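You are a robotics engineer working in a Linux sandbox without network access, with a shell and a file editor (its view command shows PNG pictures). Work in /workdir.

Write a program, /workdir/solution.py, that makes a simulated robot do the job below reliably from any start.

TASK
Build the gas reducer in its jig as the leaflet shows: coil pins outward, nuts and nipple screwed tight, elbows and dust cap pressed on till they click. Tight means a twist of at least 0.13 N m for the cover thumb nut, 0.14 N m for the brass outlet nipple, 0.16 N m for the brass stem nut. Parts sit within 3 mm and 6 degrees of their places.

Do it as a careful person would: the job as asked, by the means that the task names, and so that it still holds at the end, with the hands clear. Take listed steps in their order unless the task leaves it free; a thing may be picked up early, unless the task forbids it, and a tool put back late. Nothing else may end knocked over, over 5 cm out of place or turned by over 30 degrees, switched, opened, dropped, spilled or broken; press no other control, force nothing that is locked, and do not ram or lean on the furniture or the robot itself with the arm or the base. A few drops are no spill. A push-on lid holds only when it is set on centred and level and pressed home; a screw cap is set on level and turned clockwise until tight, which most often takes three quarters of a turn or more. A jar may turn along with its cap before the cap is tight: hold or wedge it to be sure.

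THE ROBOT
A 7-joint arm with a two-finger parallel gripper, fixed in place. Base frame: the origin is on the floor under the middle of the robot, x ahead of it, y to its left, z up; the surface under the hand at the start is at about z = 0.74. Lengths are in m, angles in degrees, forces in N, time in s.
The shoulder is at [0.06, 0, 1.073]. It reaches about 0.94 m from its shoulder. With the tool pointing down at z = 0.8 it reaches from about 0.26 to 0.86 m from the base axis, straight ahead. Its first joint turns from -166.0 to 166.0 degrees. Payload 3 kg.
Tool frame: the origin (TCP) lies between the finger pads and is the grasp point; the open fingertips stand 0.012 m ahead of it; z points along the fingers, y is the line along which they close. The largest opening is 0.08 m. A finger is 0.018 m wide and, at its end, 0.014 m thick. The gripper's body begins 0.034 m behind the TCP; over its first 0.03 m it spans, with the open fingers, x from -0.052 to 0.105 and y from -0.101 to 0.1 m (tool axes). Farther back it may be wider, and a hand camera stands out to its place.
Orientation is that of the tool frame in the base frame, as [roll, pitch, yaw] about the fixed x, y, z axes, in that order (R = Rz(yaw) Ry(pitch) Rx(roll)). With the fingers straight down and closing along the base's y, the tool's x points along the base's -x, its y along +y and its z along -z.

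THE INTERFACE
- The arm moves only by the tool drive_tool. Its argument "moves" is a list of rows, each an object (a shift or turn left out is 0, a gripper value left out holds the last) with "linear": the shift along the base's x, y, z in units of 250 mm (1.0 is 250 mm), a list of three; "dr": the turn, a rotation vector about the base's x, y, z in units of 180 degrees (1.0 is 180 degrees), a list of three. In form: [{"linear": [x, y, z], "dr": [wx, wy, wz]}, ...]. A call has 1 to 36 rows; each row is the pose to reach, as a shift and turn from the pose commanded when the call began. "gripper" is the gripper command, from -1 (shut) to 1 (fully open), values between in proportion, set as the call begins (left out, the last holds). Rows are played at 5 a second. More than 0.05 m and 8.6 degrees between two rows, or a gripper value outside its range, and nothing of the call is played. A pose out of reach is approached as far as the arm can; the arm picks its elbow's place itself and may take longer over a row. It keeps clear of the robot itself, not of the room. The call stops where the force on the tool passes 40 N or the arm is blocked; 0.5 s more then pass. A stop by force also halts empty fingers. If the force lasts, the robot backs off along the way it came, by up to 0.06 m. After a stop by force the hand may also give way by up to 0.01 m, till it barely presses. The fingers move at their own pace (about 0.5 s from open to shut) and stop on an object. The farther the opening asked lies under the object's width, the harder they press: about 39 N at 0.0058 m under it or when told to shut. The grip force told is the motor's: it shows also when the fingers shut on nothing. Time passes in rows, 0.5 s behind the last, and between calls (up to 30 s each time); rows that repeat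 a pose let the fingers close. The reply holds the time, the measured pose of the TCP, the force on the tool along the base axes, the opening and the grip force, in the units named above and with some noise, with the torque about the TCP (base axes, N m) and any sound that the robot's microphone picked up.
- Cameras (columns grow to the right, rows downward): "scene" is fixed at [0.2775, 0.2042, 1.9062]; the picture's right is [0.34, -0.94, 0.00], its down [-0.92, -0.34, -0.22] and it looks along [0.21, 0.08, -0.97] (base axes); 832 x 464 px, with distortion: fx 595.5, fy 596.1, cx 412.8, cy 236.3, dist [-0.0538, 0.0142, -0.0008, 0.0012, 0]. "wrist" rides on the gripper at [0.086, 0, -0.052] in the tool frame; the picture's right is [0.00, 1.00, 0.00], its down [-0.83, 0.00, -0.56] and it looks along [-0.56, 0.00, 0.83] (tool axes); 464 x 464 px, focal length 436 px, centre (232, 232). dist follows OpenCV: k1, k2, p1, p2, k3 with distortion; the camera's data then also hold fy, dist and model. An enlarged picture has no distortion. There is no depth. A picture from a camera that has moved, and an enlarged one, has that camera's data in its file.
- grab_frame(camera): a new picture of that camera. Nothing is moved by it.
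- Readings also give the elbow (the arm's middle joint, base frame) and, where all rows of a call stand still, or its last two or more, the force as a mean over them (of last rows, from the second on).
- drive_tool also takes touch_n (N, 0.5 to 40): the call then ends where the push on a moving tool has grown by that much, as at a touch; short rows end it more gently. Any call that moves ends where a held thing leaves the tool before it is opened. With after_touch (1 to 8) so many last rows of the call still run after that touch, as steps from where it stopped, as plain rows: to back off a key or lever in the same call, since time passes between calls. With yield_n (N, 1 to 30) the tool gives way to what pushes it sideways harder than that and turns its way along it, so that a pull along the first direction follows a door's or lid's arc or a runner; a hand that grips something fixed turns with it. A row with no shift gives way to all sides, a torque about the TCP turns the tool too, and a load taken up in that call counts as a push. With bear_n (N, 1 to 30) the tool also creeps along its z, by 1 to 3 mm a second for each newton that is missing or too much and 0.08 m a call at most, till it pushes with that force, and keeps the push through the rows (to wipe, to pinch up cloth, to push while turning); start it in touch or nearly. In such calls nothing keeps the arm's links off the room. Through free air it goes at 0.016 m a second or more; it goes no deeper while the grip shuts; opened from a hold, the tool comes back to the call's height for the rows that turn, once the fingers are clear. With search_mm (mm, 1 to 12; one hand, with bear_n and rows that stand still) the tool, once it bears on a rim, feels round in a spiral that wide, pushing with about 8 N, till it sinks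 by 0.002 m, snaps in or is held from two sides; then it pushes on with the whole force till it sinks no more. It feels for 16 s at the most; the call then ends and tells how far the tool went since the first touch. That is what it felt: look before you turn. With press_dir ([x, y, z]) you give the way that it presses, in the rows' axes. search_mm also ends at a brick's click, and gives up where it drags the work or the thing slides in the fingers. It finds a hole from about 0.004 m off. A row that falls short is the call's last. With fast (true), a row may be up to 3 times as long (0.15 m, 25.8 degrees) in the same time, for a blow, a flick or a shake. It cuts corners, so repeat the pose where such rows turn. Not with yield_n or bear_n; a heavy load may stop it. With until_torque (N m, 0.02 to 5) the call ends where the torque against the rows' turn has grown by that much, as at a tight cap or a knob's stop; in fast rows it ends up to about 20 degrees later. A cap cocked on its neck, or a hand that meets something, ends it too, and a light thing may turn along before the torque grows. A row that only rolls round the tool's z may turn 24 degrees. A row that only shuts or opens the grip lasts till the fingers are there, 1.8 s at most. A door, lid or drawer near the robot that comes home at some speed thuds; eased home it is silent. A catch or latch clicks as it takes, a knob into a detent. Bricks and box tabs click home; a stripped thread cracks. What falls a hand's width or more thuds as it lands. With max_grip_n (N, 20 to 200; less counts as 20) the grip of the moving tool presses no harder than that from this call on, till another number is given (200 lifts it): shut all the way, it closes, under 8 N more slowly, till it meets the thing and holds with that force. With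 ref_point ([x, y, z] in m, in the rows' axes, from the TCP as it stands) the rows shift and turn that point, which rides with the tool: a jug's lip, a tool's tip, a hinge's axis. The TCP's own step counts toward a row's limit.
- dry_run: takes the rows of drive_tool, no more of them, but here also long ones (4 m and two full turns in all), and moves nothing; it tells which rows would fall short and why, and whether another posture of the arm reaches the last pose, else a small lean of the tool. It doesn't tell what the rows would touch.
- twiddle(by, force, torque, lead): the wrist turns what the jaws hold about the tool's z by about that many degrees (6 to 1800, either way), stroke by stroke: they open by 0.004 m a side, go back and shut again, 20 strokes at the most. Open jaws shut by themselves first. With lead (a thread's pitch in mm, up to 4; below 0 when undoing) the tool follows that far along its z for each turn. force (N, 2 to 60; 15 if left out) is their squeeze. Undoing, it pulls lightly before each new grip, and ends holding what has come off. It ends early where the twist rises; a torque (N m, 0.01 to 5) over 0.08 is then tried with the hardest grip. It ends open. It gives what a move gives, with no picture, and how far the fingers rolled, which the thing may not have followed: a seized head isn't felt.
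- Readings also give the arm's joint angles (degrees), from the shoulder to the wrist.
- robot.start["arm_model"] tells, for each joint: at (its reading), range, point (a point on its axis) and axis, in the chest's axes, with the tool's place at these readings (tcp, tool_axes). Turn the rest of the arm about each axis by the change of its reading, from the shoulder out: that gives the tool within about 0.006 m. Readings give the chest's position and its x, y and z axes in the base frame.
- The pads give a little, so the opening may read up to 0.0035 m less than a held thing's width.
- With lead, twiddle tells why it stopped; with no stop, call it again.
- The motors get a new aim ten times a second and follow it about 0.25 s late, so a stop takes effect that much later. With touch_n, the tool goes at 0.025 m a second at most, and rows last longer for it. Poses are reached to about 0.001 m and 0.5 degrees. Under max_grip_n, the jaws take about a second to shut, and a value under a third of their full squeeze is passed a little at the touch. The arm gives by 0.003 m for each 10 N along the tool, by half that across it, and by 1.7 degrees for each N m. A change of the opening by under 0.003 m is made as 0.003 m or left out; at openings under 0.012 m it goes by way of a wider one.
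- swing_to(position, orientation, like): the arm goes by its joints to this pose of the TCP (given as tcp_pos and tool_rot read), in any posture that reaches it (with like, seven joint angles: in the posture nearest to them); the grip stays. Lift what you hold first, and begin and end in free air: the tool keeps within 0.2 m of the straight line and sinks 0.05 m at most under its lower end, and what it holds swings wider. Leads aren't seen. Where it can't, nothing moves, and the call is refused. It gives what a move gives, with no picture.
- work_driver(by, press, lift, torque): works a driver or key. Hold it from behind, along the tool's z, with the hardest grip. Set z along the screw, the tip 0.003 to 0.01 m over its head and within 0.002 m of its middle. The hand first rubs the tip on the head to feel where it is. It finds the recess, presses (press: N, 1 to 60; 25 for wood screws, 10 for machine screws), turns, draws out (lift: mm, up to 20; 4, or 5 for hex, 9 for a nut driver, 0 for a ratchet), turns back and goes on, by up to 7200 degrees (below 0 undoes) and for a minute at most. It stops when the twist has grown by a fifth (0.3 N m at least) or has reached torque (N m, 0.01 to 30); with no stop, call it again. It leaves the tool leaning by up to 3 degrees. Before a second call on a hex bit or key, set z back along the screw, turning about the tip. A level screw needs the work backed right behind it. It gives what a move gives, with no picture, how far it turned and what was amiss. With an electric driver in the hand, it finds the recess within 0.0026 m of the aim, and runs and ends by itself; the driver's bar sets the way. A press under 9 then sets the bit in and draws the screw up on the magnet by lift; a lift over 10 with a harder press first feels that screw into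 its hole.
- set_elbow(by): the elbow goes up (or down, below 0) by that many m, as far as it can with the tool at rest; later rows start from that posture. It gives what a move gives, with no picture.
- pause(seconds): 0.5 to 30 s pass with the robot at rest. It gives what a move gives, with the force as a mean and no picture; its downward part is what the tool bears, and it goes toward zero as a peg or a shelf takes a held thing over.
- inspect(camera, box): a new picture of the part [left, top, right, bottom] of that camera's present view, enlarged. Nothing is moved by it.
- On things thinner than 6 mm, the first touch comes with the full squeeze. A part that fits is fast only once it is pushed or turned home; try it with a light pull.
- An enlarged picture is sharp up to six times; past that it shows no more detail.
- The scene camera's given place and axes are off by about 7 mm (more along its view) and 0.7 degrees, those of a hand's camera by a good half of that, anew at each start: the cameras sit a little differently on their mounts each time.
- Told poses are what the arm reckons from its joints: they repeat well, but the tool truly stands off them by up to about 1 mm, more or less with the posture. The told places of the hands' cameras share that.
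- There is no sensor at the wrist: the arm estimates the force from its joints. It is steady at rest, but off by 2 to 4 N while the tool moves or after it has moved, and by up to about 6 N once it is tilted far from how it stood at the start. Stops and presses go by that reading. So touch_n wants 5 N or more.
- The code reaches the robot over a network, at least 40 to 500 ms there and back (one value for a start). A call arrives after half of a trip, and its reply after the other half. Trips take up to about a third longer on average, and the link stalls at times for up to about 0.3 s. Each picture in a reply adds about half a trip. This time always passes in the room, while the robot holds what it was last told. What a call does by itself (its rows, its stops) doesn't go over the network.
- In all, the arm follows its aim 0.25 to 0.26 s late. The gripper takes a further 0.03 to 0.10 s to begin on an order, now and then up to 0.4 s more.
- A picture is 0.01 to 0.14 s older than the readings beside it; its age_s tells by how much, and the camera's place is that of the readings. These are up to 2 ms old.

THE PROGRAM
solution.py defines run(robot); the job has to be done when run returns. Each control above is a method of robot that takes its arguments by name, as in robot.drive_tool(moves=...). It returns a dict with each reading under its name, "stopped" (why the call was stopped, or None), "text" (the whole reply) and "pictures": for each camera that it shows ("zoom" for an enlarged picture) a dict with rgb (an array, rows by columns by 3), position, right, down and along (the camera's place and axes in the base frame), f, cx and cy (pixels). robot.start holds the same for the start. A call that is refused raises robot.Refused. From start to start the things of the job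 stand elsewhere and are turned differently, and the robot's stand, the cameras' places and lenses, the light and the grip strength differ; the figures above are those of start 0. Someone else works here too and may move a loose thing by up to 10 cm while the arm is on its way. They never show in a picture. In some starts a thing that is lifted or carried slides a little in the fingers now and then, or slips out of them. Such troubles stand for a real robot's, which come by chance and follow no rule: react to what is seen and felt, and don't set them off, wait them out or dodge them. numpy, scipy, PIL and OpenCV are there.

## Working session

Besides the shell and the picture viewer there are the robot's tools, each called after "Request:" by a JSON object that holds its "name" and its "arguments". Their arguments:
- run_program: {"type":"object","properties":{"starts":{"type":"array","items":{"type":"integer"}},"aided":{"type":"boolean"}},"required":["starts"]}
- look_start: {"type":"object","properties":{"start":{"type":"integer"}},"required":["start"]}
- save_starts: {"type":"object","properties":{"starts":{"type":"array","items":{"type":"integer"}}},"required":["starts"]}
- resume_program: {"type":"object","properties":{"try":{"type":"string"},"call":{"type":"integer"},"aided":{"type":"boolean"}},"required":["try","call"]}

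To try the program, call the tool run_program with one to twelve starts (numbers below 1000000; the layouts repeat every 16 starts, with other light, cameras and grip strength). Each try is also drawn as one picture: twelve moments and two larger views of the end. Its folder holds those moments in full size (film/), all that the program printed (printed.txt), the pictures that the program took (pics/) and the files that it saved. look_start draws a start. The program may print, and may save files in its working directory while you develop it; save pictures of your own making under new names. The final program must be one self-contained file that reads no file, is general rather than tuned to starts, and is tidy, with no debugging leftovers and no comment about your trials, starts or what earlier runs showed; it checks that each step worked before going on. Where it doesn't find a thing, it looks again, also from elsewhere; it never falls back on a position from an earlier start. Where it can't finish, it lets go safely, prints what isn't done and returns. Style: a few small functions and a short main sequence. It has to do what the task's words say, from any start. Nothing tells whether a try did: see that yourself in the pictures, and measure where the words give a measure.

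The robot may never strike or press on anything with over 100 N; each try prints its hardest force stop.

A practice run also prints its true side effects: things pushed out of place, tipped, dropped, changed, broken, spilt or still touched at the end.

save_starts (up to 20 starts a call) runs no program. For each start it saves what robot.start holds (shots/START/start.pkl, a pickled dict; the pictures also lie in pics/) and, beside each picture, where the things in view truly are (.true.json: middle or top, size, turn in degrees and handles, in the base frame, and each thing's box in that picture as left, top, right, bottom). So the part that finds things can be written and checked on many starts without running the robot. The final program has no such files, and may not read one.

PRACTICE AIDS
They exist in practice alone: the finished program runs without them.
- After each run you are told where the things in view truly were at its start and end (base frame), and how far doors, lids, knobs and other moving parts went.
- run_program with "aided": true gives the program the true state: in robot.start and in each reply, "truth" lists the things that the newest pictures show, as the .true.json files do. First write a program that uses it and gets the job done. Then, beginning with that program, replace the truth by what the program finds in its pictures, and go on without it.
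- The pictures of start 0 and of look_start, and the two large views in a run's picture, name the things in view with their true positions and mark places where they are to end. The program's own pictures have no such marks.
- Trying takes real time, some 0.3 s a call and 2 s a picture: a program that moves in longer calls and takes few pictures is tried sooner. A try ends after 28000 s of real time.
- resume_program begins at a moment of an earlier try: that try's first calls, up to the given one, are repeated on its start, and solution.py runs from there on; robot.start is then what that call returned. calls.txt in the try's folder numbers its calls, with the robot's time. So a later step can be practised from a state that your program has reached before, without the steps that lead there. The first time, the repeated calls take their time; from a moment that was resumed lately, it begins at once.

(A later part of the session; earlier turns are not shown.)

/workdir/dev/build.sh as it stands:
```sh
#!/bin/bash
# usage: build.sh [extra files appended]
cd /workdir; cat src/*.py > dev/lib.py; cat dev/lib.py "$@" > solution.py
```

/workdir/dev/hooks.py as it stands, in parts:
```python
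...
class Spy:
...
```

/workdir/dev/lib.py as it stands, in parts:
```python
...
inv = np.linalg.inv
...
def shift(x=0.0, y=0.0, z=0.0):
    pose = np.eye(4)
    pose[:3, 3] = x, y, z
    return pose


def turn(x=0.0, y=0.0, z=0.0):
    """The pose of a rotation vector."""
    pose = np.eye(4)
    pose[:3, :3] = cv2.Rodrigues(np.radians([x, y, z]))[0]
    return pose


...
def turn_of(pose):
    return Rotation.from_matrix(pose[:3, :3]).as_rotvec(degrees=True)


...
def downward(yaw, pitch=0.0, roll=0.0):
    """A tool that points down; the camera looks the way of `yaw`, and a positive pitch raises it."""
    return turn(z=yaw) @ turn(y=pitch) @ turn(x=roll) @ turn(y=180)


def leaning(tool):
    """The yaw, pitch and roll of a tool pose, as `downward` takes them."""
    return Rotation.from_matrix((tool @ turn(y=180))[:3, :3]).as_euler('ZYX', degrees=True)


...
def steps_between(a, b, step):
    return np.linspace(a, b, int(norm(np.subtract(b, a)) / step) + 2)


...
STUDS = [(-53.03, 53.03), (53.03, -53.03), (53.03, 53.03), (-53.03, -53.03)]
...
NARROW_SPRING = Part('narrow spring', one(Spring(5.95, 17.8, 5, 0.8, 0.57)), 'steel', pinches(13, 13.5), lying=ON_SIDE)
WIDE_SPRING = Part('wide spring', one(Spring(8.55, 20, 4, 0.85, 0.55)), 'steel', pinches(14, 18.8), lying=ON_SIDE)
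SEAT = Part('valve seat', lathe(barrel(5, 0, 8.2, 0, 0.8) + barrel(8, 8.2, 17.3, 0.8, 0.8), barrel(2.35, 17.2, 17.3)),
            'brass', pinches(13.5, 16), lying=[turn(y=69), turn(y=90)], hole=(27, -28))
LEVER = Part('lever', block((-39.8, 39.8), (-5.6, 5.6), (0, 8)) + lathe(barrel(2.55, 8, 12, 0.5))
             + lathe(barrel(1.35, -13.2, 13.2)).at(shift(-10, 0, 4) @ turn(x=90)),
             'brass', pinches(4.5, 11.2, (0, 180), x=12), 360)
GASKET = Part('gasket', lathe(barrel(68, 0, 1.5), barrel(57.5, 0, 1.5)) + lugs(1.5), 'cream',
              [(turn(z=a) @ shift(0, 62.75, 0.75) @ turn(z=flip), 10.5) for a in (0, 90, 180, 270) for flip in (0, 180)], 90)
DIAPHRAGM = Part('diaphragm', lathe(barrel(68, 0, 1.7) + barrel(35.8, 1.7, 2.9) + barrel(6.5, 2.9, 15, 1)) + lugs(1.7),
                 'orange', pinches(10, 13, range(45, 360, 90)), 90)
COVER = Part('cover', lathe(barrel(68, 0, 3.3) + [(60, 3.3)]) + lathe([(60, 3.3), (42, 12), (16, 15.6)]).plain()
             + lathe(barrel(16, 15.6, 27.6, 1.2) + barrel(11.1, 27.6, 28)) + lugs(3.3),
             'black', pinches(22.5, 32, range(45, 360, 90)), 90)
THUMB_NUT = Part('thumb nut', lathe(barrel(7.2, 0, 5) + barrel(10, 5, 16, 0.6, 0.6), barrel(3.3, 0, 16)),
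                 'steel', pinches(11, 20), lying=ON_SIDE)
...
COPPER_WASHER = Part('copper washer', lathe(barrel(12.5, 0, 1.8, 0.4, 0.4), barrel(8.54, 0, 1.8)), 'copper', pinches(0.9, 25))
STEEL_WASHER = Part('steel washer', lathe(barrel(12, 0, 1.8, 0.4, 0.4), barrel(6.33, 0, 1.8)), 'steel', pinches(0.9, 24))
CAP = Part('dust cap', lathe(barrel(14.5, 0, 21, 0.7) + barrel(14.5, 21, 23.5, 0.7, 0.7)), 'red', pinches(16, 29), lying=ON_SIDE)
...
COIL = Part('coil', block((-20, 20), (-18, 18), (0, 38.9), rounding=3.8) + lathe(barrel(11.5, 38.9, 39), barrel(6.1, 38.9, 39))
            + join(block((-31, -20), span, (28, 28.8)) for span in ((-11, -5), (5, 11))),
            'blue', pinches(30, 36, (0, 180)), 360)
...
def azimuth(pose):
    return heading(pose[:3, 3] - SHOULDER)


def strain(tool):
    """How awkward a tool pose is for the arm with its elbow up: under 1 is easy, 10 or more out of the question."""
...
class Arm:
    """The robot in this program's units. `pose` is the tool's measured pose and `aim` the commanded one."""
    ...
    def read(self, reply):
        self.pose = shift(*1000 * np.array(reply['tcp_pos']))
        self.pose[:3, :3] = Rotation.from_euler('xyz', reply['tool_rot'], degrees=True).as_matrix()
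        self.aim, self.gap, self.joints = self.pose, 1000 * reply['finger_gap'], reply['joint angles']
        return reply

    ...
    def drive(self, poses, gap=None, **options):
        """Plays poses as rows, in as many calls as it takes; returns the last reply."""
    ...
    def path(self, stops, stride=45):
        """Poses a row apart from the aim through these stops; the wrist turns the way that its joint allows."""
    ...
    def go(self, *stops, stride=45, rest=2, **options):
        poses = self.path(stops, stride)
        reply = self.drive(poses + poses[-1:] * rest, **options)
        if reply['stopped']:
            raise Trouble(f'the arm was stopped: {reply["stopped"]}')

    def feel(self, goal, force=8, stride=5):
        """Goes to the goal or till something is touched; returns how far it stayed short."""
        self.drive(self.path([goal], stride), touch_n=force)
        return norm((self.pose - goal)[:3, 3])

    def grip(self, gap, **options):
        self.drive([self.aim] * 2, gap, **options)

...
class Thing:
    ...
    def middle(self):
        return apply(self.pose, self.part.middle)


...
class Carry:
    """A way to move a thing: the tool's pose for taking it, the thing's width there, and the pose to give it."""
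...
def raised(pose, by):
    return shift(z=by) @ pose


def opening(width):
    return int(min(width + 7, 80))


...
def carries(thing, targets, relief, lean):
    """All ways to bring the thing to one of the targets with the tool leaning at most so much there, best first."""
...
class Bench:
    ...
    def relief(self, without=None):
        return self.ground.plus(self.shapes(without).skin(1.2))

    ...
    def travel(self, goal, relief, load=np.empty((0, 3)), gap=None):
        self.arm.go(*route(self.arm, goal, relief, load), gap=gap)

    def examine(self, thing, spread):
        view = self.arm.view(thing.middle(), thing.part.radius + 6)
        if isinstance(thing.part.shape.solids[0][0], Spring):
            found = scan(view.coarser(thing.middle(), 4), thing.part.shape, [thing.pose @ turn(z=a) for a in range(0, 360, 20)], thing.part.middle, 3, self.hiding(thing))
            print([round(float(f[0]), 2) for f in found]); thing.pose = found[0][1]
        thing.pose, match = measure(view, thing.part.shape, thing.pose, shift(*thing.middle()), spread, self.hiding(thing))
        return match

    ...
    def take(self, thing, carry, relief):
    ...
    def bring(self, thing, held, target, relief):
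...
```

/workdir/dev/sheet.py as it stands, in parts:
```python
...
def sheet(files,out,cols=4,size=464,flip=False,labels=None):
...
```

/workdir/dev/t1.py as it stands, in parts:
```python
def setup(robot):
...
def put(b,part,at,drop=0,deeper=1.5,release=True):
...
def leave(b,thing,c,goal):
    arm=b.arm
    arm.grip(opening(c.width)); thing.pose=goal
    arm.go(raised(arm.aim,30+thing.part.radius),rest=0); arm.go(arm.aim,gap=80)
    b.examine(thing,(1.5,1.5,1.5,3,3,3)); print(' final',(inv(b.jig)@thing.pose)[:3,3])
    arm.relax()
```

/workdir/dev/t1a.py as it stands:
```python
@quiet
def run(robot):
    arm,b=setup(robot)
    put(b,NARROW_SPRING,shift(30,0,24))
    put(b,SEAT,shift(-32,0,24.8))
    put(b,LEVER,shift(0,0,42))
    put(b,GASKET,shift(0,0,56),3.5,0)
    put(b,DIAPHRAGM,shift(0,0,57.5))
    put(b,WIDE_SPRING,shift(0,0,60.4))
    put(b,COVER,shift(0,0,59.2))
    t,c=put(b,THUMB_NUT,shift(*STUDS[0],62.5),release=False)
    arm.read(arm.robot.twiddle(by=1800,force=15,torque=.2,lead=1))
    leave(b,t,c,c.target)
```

View /workdir/pics/s.png

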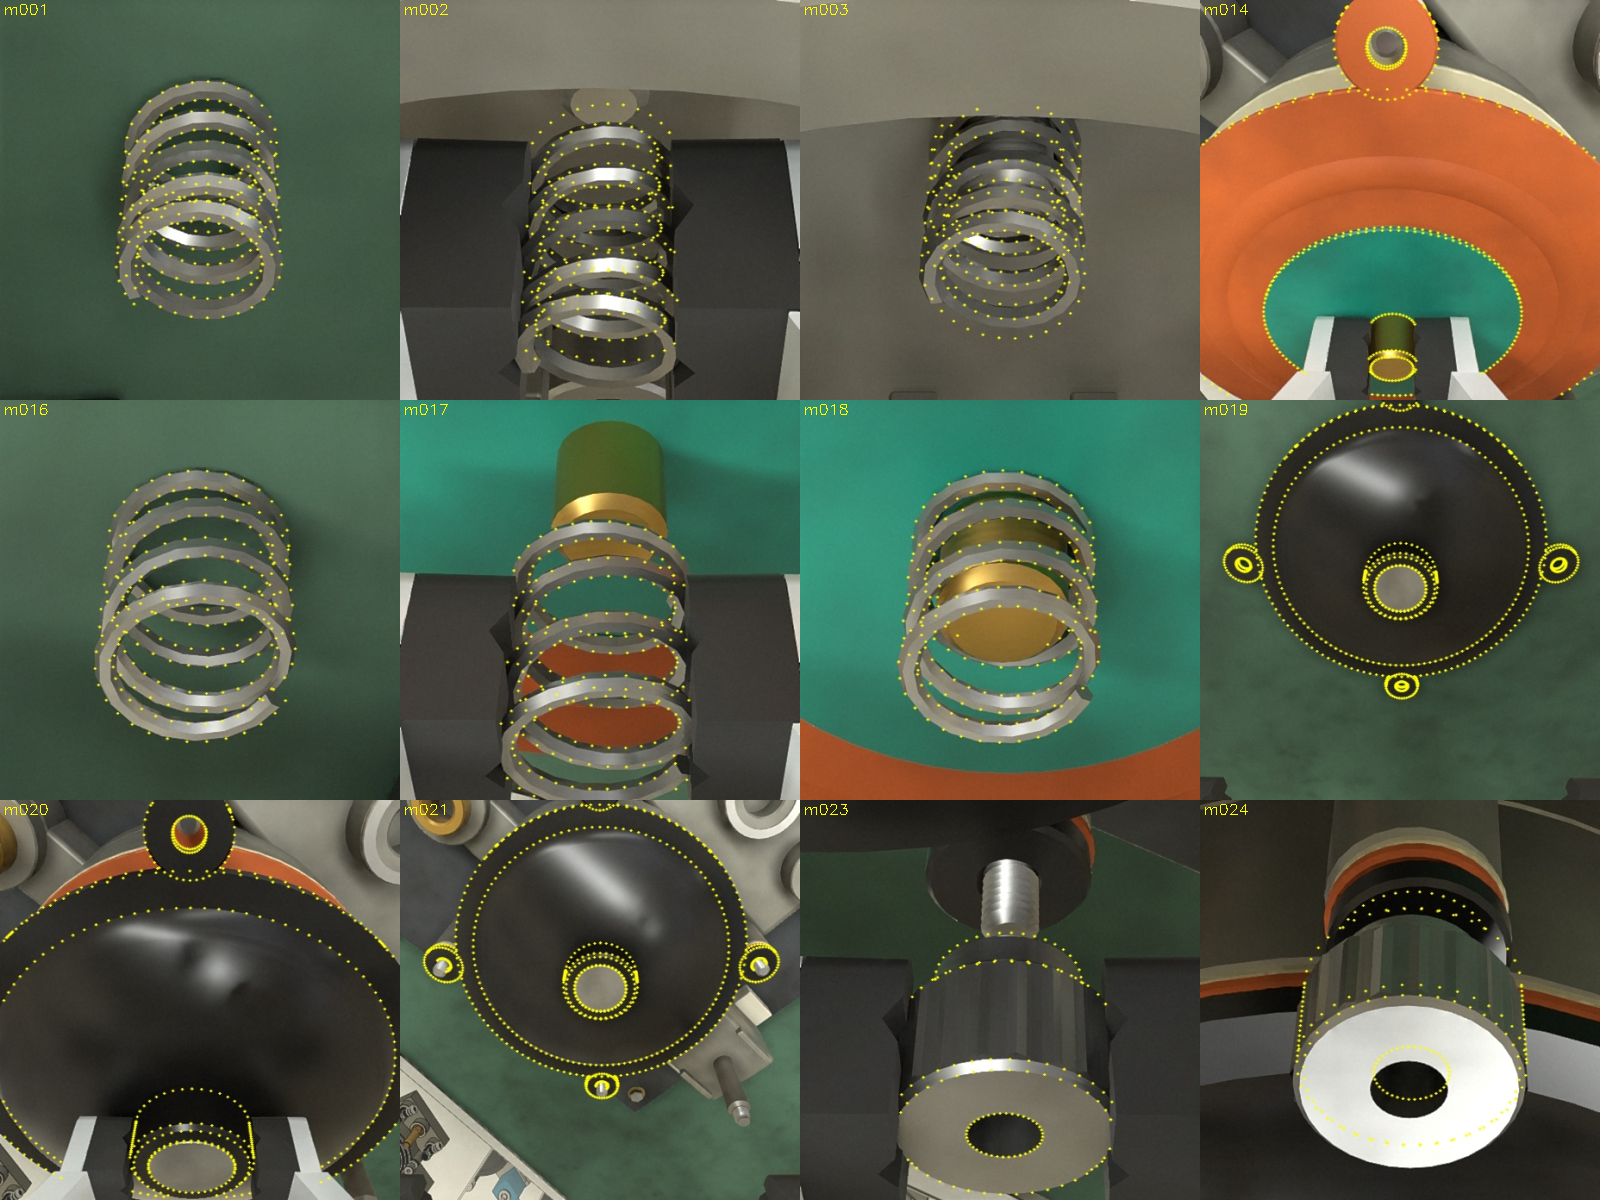

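```bash
cd /workdir; cat > dev/t2.py <<'E'
@quiet
def run(robot):
    arm=Arm(Spy(robot)); out=[]
    arm.go(shift(*arm.pose[:2,3],1070)@downward(0))
    a0=azimuth(arm.pose)
    for r,pitch,azs in ((480,30,range(-45,100,35)),(640,15,range(95,-56,-25))):
        for az in azs:
            pose=shift(60,0,1060)@turn(z=az)@shift(r-60)@downward(0,pitch)
            arm.go(pose)
            full=robot.grab_frame(camera='wrist')['pictures']['wrist']
            out.append(full); print(az,r,arm.joints,strain(pose))
    pickle.dump(out,open('sweep.pkl','wb'))
E
bash dev/build.sh dev/hooks.py dev/t2.py
```

```text
(no output)
```

Request:
{"name": "run_program", "arguments": {"starts": [2,5,6,7]}}

```text
start 2: the program ran to its end; ended at 28 s after 26 calls; force stops 0; side effects: none; picture: runs/012_start2/film.png
truly, at the start (base frame, m): brass valve seat middle [0.359, 0.154, 0.749], turned -170.0 degrees; narrow lever spring middle [0.437, 0.114, 0.749], turned -119.0 degrees; rocker lever middle [0.545, 0.031, 0.746], turned -58.0 degrees; lugged cover gasket middle [0.197, 0.54, 0.753], turned -55.0 degrees; main diaphragm middle [0.314, 0.674, 0.748], turned -45.0 degrees; wide cover spring middle [0.644, 0.038, 0.75], turned -3.0 degrees; domed cover middle [0.129, 0.746, 0.754], turned -147.0 degrees; copper outlet washer middle [0.532, 0.245, 0.77], turned -36.0 degrees; gauze inlet strainer middle [0.669, 0.074, 0.755], turned 63.0 degrees; blue reducer coil middle [0.274, 0.289, 0.76], turned 82.0 degrees; steel coil washer middle [0.574, 0.214, 0.77], turned -36.0 degrees; cover thumb nut middle [0.601, 0.096, 0.748], turned -137.0 degrees; cover thumb nut middle [0.622, -0.01, 0.748], turned 82.0 degrees; cover thumb nut middle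 [0.729, 0.133, 0.748], turned 38.0 degrees; cover thumb nut middle [0.424, 0.188, 0.748], turned -40.0 degrees; water elbow middle [0.809, 0.209, 0.75], turned 36.0 degrees
truly, at the end (base frame, m): brass valve seat middle [0.359, 0.154, 0.749], turned -170.0 degrees; narrow lever spring middle [0.437, 0.114, 0.749], turned -119.0 degrees; rocker lever middle [0.545, 0.031, 0.746], turned -58.0 degrees; lugged cover gasket middle [0.197, 0.54, 0.753], turned -55.0 degrees; main diaphragm middle [0.314, 0.674, 0.748], turned -45.0 degrees; wide cover spring middle [0.644, 0.038, 0.75], turned -3.0 degrees; domed cover middle [0.129, 0.746, 0.754], turned -147.0 degrees; copper outlet washer middle [0.532, 0.245, 0.77], turned -36.0 degrees; gauze inlet strainer middle [0.669, 0.074, 0.755], turned 63.0 degrees; blue reducer coil middle [0.274, 0.289, 0.76], turned 82.0 degrees; steel coil washer middle [0.574, 0.214, 0.77], turned -36.0 degrees; cover thumb nut middle [0.601, 0.096, 0.748], turned -137.0 degrees; cover thumb nut middle [0.622, -0.01, 0.748], turned 82.0 degrees; cover thumb nut middle [0.729, 0.133, 0.748], turned 38.0 degrees; cover thumb nut middle [0.424, 0.188, 0.748], turned -40.0 degrees; water elbow middle [0.809, 0.209, 0.75], turned 36.0 degrees

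start 5: the program ran to its end; ended at 34 s after 26 calls; force stops 0; side effects: none; picture: runs/012_start5/film.png
truly, at the start (base frame, m): brass valve seat middle [0.797, 0.267, 0.749], turned 103.0 degrees; narrow lever spring middle [0.555, 0.499, 0.749], turned 112.0 degrees; rocker lever middle [0.441, 0.138, 0.746], turned 23.0 degrees; lugged cover gasket middle [0.187, 0.432, 0.753], turned -46.0 degrees; main diaphragm middle [0.344, 0.604, 0.748], turned -49.0 degrees; wide cover spring middle [0.722, 0.356, 0.75], turned 1.0 degrees; domed cover middle [0.16, 0.675, 0.754], turned 111.0 degrees; copper outlet washer middle [0.595, 0.242, 0.77], turned -45.0 degrees; gauze inlet strainer middle [0.711, 0.045, 0.755], turned -65.0 degrees; blue reducer coil middle [0.563, 0.039, 0.76], turned 67.0 degrees; steel coil washer middle [0.633, 0.204, 0.77], turned -45.0 degrees; cover thumb nut middle [0.617, 0.072, 0.748], turned -30.0 degrees; cover thumb nut middle [0.583, 0.134, 0.748], turned 170.0 degrees; cover thumb nut middle [0.326, 0.253, 0.748], turned 111.0 degrees; cover thumb nut middle [0.881, 0.193, 0.748], turned -165.0 degrees; water elbow middle [0.738, 0.257, 0.75], turned -38.0 degrees
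truly, at the end (base frame, m): brass valve seat middle [0.797, 0.267, 0.749], turned 103.0 degrees; narrow lever spring middle [0.555, 0.499, 0.749], turned 112.0 degrees; rocker lever middle [0.441, 0.138, 0.746], turned 23.0 degrees; lugged cover gasket middle [0.187, 0.432, 0.753], turned -46.0 degrees; main diaphragm middle [0.344, 0.604, 0.748], turned -49.0 degrees; wide cover spring middle [0.722, 0.356, 0.75], turned 1.0 degrees; domed cover middle [0.16, 0.675, 0.754], turned 111.0 degrees; copper outlet washer middle [0.595, 0.242, 0.77], turned -45.0 degrees; gauze inlet strainer middle [0.711, 0.045, 0.755], turned -65.0 degrees; blue reducer coil middle [0.563, 0.039, 0.76], turned 67.0 degrees; steel coil washer middle [0.633, 0.204, 0.77], turned -45.0 degrees; cover thumb nut middle [0.617, 0.072, 0.748], turned -30.0 degrees; cover thumb nut middle [0.583, 0.134, 0.748], turned 170.0 degrees; cover thumb nut middle [0.326, 0.253, 0.748], turned 111.0 degrees; cover thumb nut middle [0.881, 0.193, 0.748], turned -165.0 degrees; water elbow middle [0.738, 0.257, 0.75], turned -38.0 degrees

start 6: the program ran to its end; ended at 37 s after 26 calls; force stops 0; side effects: none; picture: runs/012_start6/film.png
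truly, at the start (base frame, m): brass valve seat middle [0.723, 0.033, 0.749], turned 48.0 degrees; narrow lever spring middle [0.305, 0.374, 0.749], turned 159.0 degrees; rocker lever middle [0.427, 0.185, 0.746], turned -38.0 degrees; lugged cover gasket middle [0.197, 0.53, 0.753], turned -25.0 degrees; main diaphragm middle [0.382, 0.633, 0.748], turned -62.0 degrees; wide cover spring middle [0.343, 0.335, 0.75], turned 35.0 degrees; domed cover middle [0.233, 0.777, 0.754], turned 44.0 degrees; copper outlet washer middle [0.631, 0.277, 0.77], turned -45.0 degrees; gauze inlet strainer middle [0.774, 0.054, 0.755], turned -10.0 degrees; blue reducer coil middle [0.649, 0.464, 0.76], turned -152.0 degrees; steel coil washer middle [0.668, 0.24, 0.77], turned -45.0 degrees; cover thumb nut middle [0.322, 0.296, 0.748], turned 100.0 degrees; cover thumb nut middle [0.505, 0.198, 0.748], turned 3.0 degrees; cover thumb nut middle [0.541, 0.221, 0.748], turned -165.0 degrees; cover thumb nut middle [0.4, 0.261, 0.748], turned 126.0 degrees; water elbow middle [0.581, 0.141, 0.75], turned 91.0 degrees
truly, at the end (base frame, m): brass valve seat middle [0.723, 0.033, 0.749], turned 48.0 degrees; narrow lever spring middle [0.305, 0.374, 0.749], turned 159.0 degrees; rocker lever middle [0.427, 0.185, 0.746], turned -38.0 degrees; lugged cover gasket middle [0.197, 0.53, 0.753], turned -25.0 degrees; main diaphragm middle [0.382, 0.633, 0.748], turned -62.0 degrees; wide cover spring middle [0.343, 0.335, 0.75], turned 35.0 degrees; domed cover middle [0.233, 0.777, 0.754], turned 44.0 degrees; copper outlet washer middle [0.631, 0.277, 0.77], turned -45.0 degrees; gauze inlet strainer middle [0.774, 0.054, 0.755], turned -10.0 degrees; blue reducer coil middle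 [0.649, 0.464, 0.76], turned -152.0 degrees; steel coil washer middle [0.668, 0.24, 0.77], turned -45.0 degrees; cover thumb nut middle [0.322, 0.296, 0.748], turned 100.0 degrees; cover thumb nut middle [0.505, 0.198, 0.748], turned 3.0 degrees; cover thumb nut middle [0.541, 0.221, 0.748], turned -165.0 degrees; cover thumb nut middle [0.4, 0.261, 0.748], turned 126.0 degrees; water elbow middle [0.581, 0.141, 0.75], turned 91.0 degrees

start 7: the program ran to its end; ended at 32 s after 26 calls; force stops 0; side effects: none; picture: runs/012_start7/film.png
truly, at the start (base frame, m): brass valve seat middle [0.442, -0.384, 0.749], turned 114.0 degrees; narrow lever spring middle [0.563, -0.344, 0.749], turned 103.0 degrees; rocker lever middle [0.727, 0.054, 0.746], turned 81.0 degrees; lugged cover gasket middle [0.474, 0.221, 0.753], turned -94.0 degrees; main diaphragm middle [0.675, 0.242, 0.748], turned -114.0 degrees; wide cover spring middle [0.451, -0.336, 0.75], turned 25.0 degrees; domed cover middle [0.583, 0.427, 0.754], turned 92.0 degrees; copper outlet washer middle [0.635, -0.188, 0.77], turned -92.0 degrees; gauze inlet strainer middle [0.362, -0.215, 0.755], turned -92.0 degrees; blue reducer coil middle [0.443, -0.267, 0.76], turned -131.0 degrees; steel coil washer middle [0.634, -0.241, 0.77], turned -92.0 degrees; cover thumb nut middle [0.505, -0.343, 0.748], turned -130.0 degrees; cover thumb nut middle [0.4, 0.005, 0.748], turned -106.0 degrees; cover thumb nut middle [0.375, -0.063, 0.748], turned -33.0 degrees; cover thumb nut middle [0.596, -0.452, 0.748], turned 35.0 degrees; water elbow middle [0.713, -0.062, 0.75], turned -21.0 degrees
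truly, at the end (base frame, m): brass valve seat middle [0.442, -0.384, 0.749], turned 114.0 degrees; narrow lever spring middle [0.563, -0.344, 0.749], turned 103.0 degrees; rocker lever middle [0.727, 0.054, 0.746], turned 81.0 degrees; lugged cover gasket middle [0.474, 0.221, 0.753], turned -94.0 degrees; main diaphragm middle [0.675, 0.242, 0.748], turned -114.0 degrees; wide cover spring middle [0.451, -0.336, 0.75], turned 25.0 degrees; domed cover middle [0.583, 0.427, 0.754], turned 92.0 degrees; copper outlet washer middle [0.635, -0.188, 0.77], turned -92.0 degrees; gauze inlet strainer middle [0.362, -0.215, 0.755], turned -92.0 degrees; blue reducer coil middle [0.443, -0.267, 0.76], turned -131.0 degrees; steel coil washer middle [0.634, -0.241, 0.77], turned -92.0 degrees; cover thumb nut middle [0.505, -0.343, 0.748], turned -130.0 degrees; cover thumb nut middle [0.4, 0.005, 0.748], turned -106.0 degrees; cover thumb nut middle [0.375, -0.063, 0.748], turned -33.0 degrees; cover thumb nut middle [0.596, -0.452, 0.748], turned 35.0 degrees; water elbow middle [0.713, -0.062, 0.75], turned -21.0 degrees
```

```bash
cd /workdir; for d in runs/01[2-5]*; do ls -l --time-style=full-iso $d/solution.py $d/sweep.pkl $d/film.png | awk '{print $7,$9}' | cut -c1-8,19- | tr '\n' ' '; tail -1 $d/calls.txt; done; cat runs/012*/log.txt
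```

```text
00:00:00 runs/012_start2/film.png 20:03:40 runs/012_start2/solution.py 20:04:12 runs/012_start2/sweep.pkl 26 28.3 s grab_frame
00:00:00 runs/012_start5/film.png 20:03:41 runs/012_start5/solution.py 20:04:16 runs/012_start5/sweep.pkl 26 33.6 s grab_frame
00:00:00 runs/012_start6/film.png 20:03:40 runs/012_start6/solution.py 20:04:16 runs/012_start6/sweep.pkl 26 36.4 s grab_frame
00:00:00 runs/012_start7/film.png 20:03:40 runs/012_start7/solution.py 20:04:13 runs/012_start7/sweep.pkl 26 32.2 s grab_frame
-45 480 [-18.1, -2.4, -26.6, 120.3, -0.8, 92.1, 0.8] 0
-10 480 [-1.1, -2.2, -8.8, 120.3, -0.2, 92.0, 0.2] 0
25 480 [15.8, -2.4, 9.1, 120.5, 0.3, 91.8, -0.3] 0
60 480 [32.8, -2.9, 26.8, 120.8, 1.0, 91.4, -0.8] 0
95 480 [49.7, -3.2, 44.7, 120.5, 1.4, 91.8, -1.5] 0
95 640 [56.3, 20.4, 44.7, 97.3, -12.7, 83.4, 8.8] 0
70 640 [40.2, 17.8, 33.8, 97.6, -8.7, 82.5, 6.1] 0
45 640 [25.3, 16.5, 22.2, 97.5, -5.4, 82.4, 3.7] 0
20 640 [10.8, 15.6, 10.3, 97.4, -2.3, 82.4, 1.7] 0
-5 640 [-3.5, 15.2, -1.7, 97.8, 0.5, 81.9, -0.1] 0
-30 640 [-17.8, 15.7, -13.7, 97.6, 3.3, 82.2, -2.4] 0
-55 640 [-32.4, 16.8, -25.4, 97.4, 6.2, 82.6, -4.7] 0
-45 480 [35.1, -11.1, -76.8, 120.3, -7.5, 92.5, 8.2] 0
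-10 480 [49.7, -4.6, -58.5, 120.5, -2.8, 91.9, 3.1] 0
25 480 [62.5, -3.1, -36.9, 120.7, -1.4, 91.6, 1.4] 0
60 480 [82.3, -2.4, -21.9, 120.5, -0.6, 91.9, 0.7] 0
95 480 [95.7, -2.3, -0.7, 120.5, -0.1, 91.8, 0.1] 0
95 640 [100.0, 15.3, -5.7, 97.7, 1.4, 82.1, -1.1] 0
70 640 [85.7, 16.0, -17.7, 97.5, 4.3, 82.5, -3.3] 0
45 640 [71.1, 17.2, -29.6, 97.6, 7.6, 82.5, -5.4] 0
20 640 [55.6, 19.1, -40.7, 97.8, 11.0, 82.6, -8.2] 0
-5 640 [38.3, 22.3, -50.5, 97.3, 15.3, 83.8, -10.8] 0
-30 640 [20.0, 26.2, -59.4, 96.9, 19.7, 85.2, -14.0] 0
-55 640 [-0.9, 30.3, -66.1, 96.6, 24.4, 86.8, -17.3] 0
-45 480 [17.8, -5.1, -61.4, 120.5, -3.3, 91.8, 3.1] 0
-10 480 [35.2, -3.1, -44.4, 120.4, -1.6, 92.0, 1.8] 0
25 480 [49.3, -2.4, -24.0, 120.4, -0.6, 92.0, 0.9] 0
60 480 [64.5, -2.4, -4.4, 120.6, -0.1, 91.7, 0.5] 0
95 480 [79.2, -2.5, 15.5, 120.6, 0.7, 91.8, -0.7] 0
95 640 [79.5, 16.1, 17.4, 97.4, -4.2, 82.5, 3.2] 0
70 640 [63.3, 15.2, 7.6, 98.0, -1.9, 81.7, 1.1] 0
45 640 [51.3, 15.5, -7.1, 97.5, 1.7, 82.3, -1.4] 0
20 640 [35.2, 15.8, -17.2, 97.7, 4.4, 82.1, -3.3] 0
-5 640 [21.9, 17.4, -30.5, 97.5, 7.9, 82.6, -5.8] 0
-30 640 [6.8, 19.7, -42.2, 97.5, 11.7, 83.0, -8.7] 0
-55 640 [-11.6, 22.5, -50.7, 97.2, 15.4, 84.0, -11.3] 0
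-45 480 [-60.1, -2.3, 15.0, 120.4, 0.3, 91.9, -0.5] 0
-10 480 [-40.5, -2.6, 30.1, 120.4, 0.9, 91.9, -0.8] 0
25 480 [-25.9, -3.4, 50.2, 120.4, 1.8, 91.8, -2.0] 0
60 480 [-10.4, -7.0, 68.5, 120.6, 4.5, 91.9, -4.6] 0
95 480 [9.2, -18.5, 80.3, 120.1, 12.6, 93.7, -13.5] 0
95 640 [42.2, 28.9, 63.8, 96.7, -22.5, 86.1, 16.1] 0
70 640 [21.9, 24.4, 56.6, 97.3, -18.0, 84.3, 12.9] 0
45 640 [3.9, 21.4, 47.6, 97.1, -14.0, 83.8, 10.0] 0
20 640 [-13.4, 18.9, 38.2, 97.3, -10.5, 83.1, 7.4] 0
-5 640 [-27.0, 16.5, 24.9, 97.8, -6.2, 82.2, 4.6] 0
-30 640 [-43.2, 15.6, 14.7, 97.8, -3.4, 82.0, 2.3] 0
-55 640 [-56.1, 15.2, 1.2, 97.8, -0.2, 82.0, 0.2] 0
```

```bash
cd /workdir
cat > /tmp/t.py <<'E'
import sys; sys.path.insert(0,'/workdir/dev')
from tools import *
ims=[]
for k in (6,5):
    S=pickle.load(open(f'/workdir/runs/012_start{k}/sweep.pkl','rb'))
    ims+=[S[i]['rgb'][...,::-1] for i in (1,2,3,4,6,7,8,9)]
sheet(ims,'/workdir/pics/s.png',4,464,flip=True)
E
python3 /tmp/t.py
```

```text
(no output)
```

View /workdir/pics/s.png

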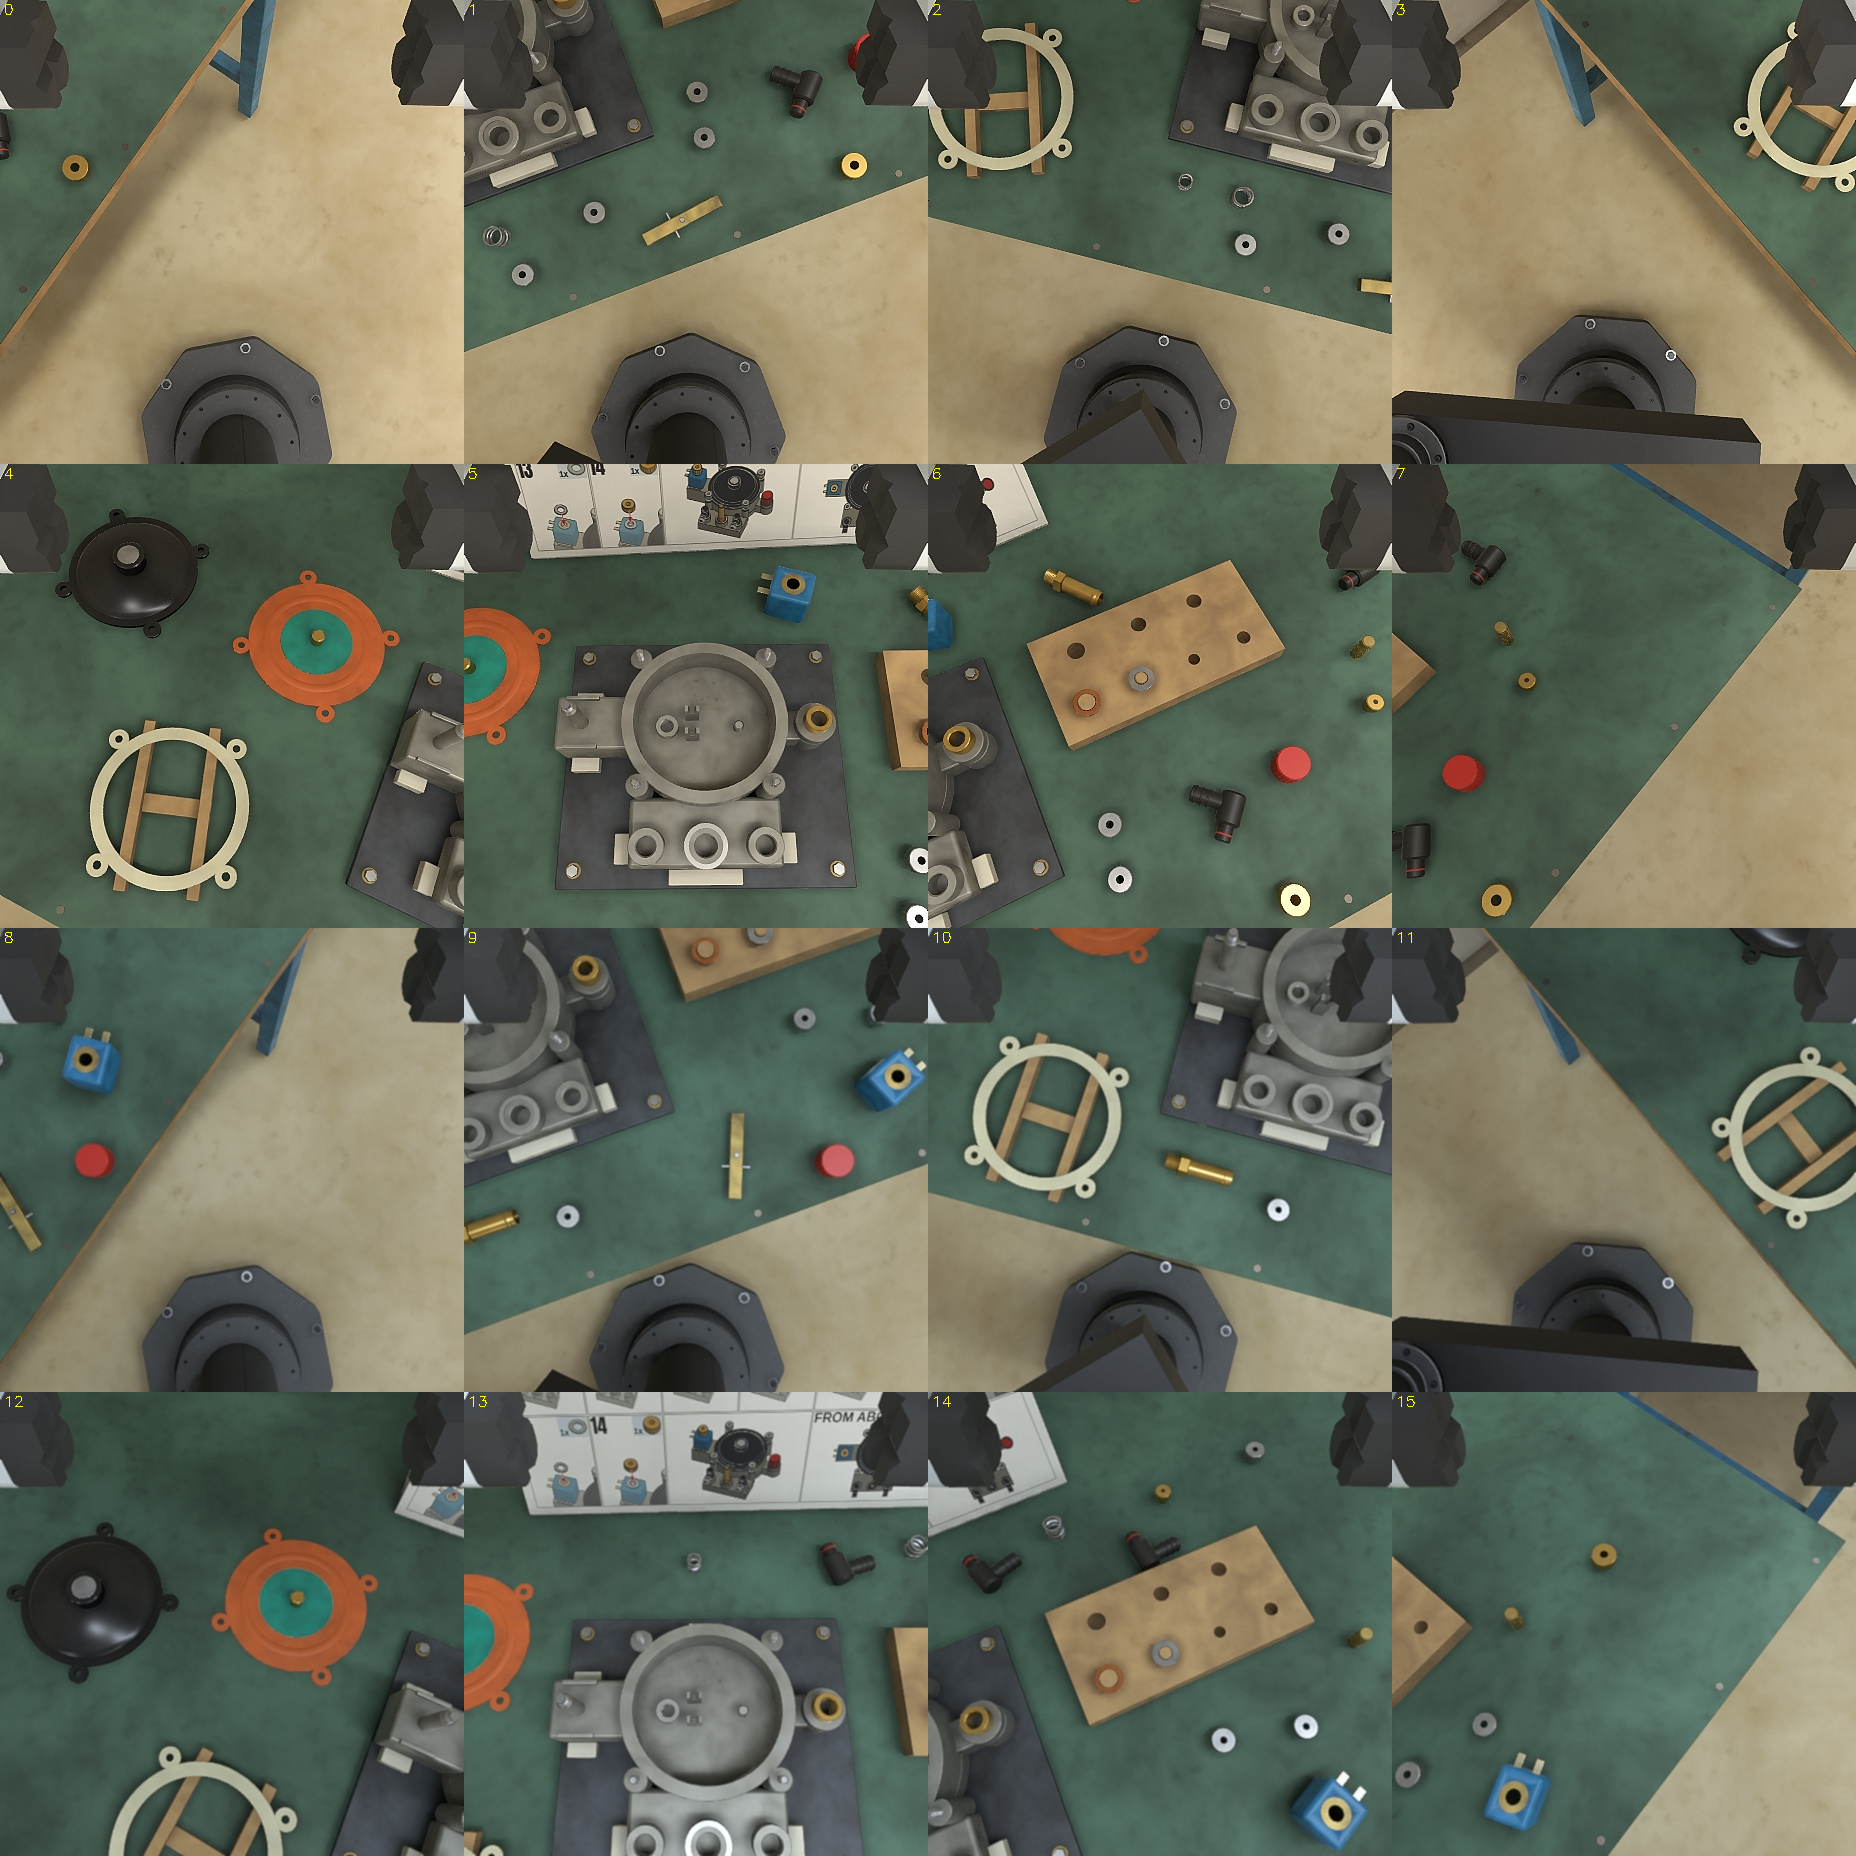

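```bash
cd /workdir; cat > dev/t1b.py <<'E'
def screw(arm,width,pitch,torque):
    arm.go(raised(arm.aim,-1),rest=0)
    for stroke in range(12):
        room=112-arm.joints[6]; base=arm.aim
        r=arm.drive([base]*3+[base@turn(z=a) for a in steps_between(0,room,23.5)[1:]],0,until_torque=0.1)
        print('  z',(arm.pose)[2,3]-740,r['wrist_torque'])
        if r['stopped']: break
        base=arm.aim@shift(z=pitch*room/360)
        arm.drive([base]*2+[base@turn(z=-a) for a in steps_between(0,arm.joints[6]+200,23.5)[1:]],width+6)
    r=arm.read(arm.robot.twiddle(by=180,force=15,torque=torque,lead=pitch)); print(r['wrist_torque'])
def done(b,*items):
    for part,at in items:
        t=next(t for t in b.things if t.part is part and not t.fitted); t.pose,t.fitted=b.jig@at,True
    return t
FIRST=[(NARROW_SPRING,shift(30,0,24)),(SEAT,shift(-32,0,24.8)),(LEVER,shift(0,0,42)),(GASKET,shift(0,0,56)),(DIAPHRAGM,shift(0,0,57.5)),(WIDE_SPRING,shift(0,0,60.4)),(COVER,shift(0,0,59.2)),(THUMB_NUT,shift(*STUDS[0],62.5))]
def stand(b,thing,target,deeper=1.5,drop=0):
    arm=b.arm; relief=b.relief(thing); P0=thing.pose; print('== stand',thing.part.name)
    ways=carries(thing,[target@turn(z=a) for a in range(0,360,15)],relief,45); c=ways[0]
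    print(' ways',len(ways),'lean',leaning(c.tool),leaning(c.target@inv(thing.pose)@c.tool),'held',(inv(c.tool)@thing.pose)[:3,3])
    held=b.take(thing,c,relief)
    held,above=b.bring(thing,held,c.target,relief)
    tool=c.target@inv(held)
    arm.go(raised(tool,above-4.5)); print(' off',(arm.pose@held-c.target)[:3,3],turn_of(arm.pose@inv(tool)))
    short=arm.feel(raised(tool,-deeper),stride=3); print(' placed',(inv(c.target)@arm.pose@held)[:3,3])
    arm.grip(opening(c.width)); thing.pose=c.target@shift(z=-drop)
    arm.go(raised(arm.aim@shift(z=-20),10),rest=0)
    b.travel(shift(*thing.middle())@shift(z=40+thing.part.radius)@downward(leaning(arm.aim)[0]),b.relief(),gap=80)
    b.examine(thing,(1.5,1.5,3,3,3,3)); print(' final',(inv(c.target)@thing.pose)[:3,3])
@quiet
def run(robot):
    arm,b=setup(robot); t=done(b,*FIRST)
    screw(arm,20,1,.2)
    leave(b,t,Carry(0,20,0),t.pose)
    put(b,COPPER_WASHER,shift(0,-98,46),3,0)
    t,c=put(b,CAP,shift(94,0,42.1),release=False)
    r=arm.drive([arm.aim]*12,bear_n=25)
    leave(b,t,c,t.pose)
    put(b,COIL,shift(-102,0,46))
    put(b,STEEL_WASHER,shift(-102,0,85),3,0)
E
bash dev/build.sh dev/hooks.py dev/t1.py dev/t1b.py
```

```text
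(no output)
```

Request:
{"name": "resume_program", "arguments": {"try": "011_start0", "call": 104}}

```text
start 0: the program ran to its end; ended at 272 s after 65 calls; force stops 0; side effects: none; picture: runs/013_start0/film.png
truly, at the start (base frame, m): brass valve seat middle [0.69, -0.011, 0.749], turned 5.0 degrees; narrow lever spring middle [0.505, 0.212, 0.749], turned 70.0 degrees; rocker lever middle [0.606, 0.08, 0.746], turned 161.0 degrees; lugged cover gasket middle [0.221, 0.484, 0.753], turned -35.0 degrees; main diaphragm middle [0.341, 0.606, 0.748], turned -48.0 degrees; wide cover spring middle [0.541, 0.25, 0.75], turned 120.0 degrees; domed cover middle [0.163, 0.707, 0.754], turned -62.0 degrees; copper outlet washer middle [0.637, 0.267, 0.77], turned -44.0 degrees; gauze inlet strainer middle [0.653, 0.421, 0.746], turned 135.0 degrees; blue reducer coil middle [0.455, 0.168, 0.76], turned -83.0 degrees; steel coil washer middle [0.675, 0.23, 0.77], turned -44.0 degrees; cover thumb nut middle [0.39, 0.231, 0.748], turned 50.0 degrees; cover thumb nut middle [0.76, -0.052, 0.748], turned -18.0 degrees; cover thumb nut middle [0.707, 0.059, 0.748], turned 162.0 degrees; cover thumb nut middle [0.553, 0.161, 0.748], turned 99.0 degrees; water elbow middle [0.868, 0.289, 0.75], turned -54.0 degrees
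truly, at the end (base frame, m): lugged cover gasket middle [0.496, 0.425, 0.797], turned -45.0 degrees; main diaphragm middle [0.496, 0.425, 0.805], turned -45.0 degrees; domed cover middle [0.496, 0.425, 0.813], turned -45.0 degrees; copper outlet washer middle [0.427, 0.356, 0.787], turned -40.0 degrees; gauze inlet strainer middle [0.653, 0.421, 0.746], turned 135.0 degrees; blue reducer coil middle [0.42, 0.501, 0.806], turned -135.0 degrees; steel coil washer middle [0.423, 0.496, 0.826], turned -38.0 degrees; cover thumb nut middle [0.496, 0.5, 0.815], turned -44.0 degrees; cover thumb nut middle [0.76, -0.052, 0.748], turned -18.0 degrees; cover thumb nut middle [0.707, 0.059, 0.748], turned 162.0 degrees; cover thumb nut middle [0.553, 0.161, 0.748], turned 99.0 degrees; water elbow middle [0.868, 0.289, 0.75], turned -54.0 degrees; water elbow middle [0.844, 0.366, 0.75], turned -42.0 degrees; brass outlet nipple middle [0.363, 0.285, 0.749], turned 77.0 degrees; inlet dust cap middle [0.562, 0.358, 0.794], turned -27.0 degrees; brass stem nut middle [0.901, 0.149, 0.748], turned -179.0 degrees
```

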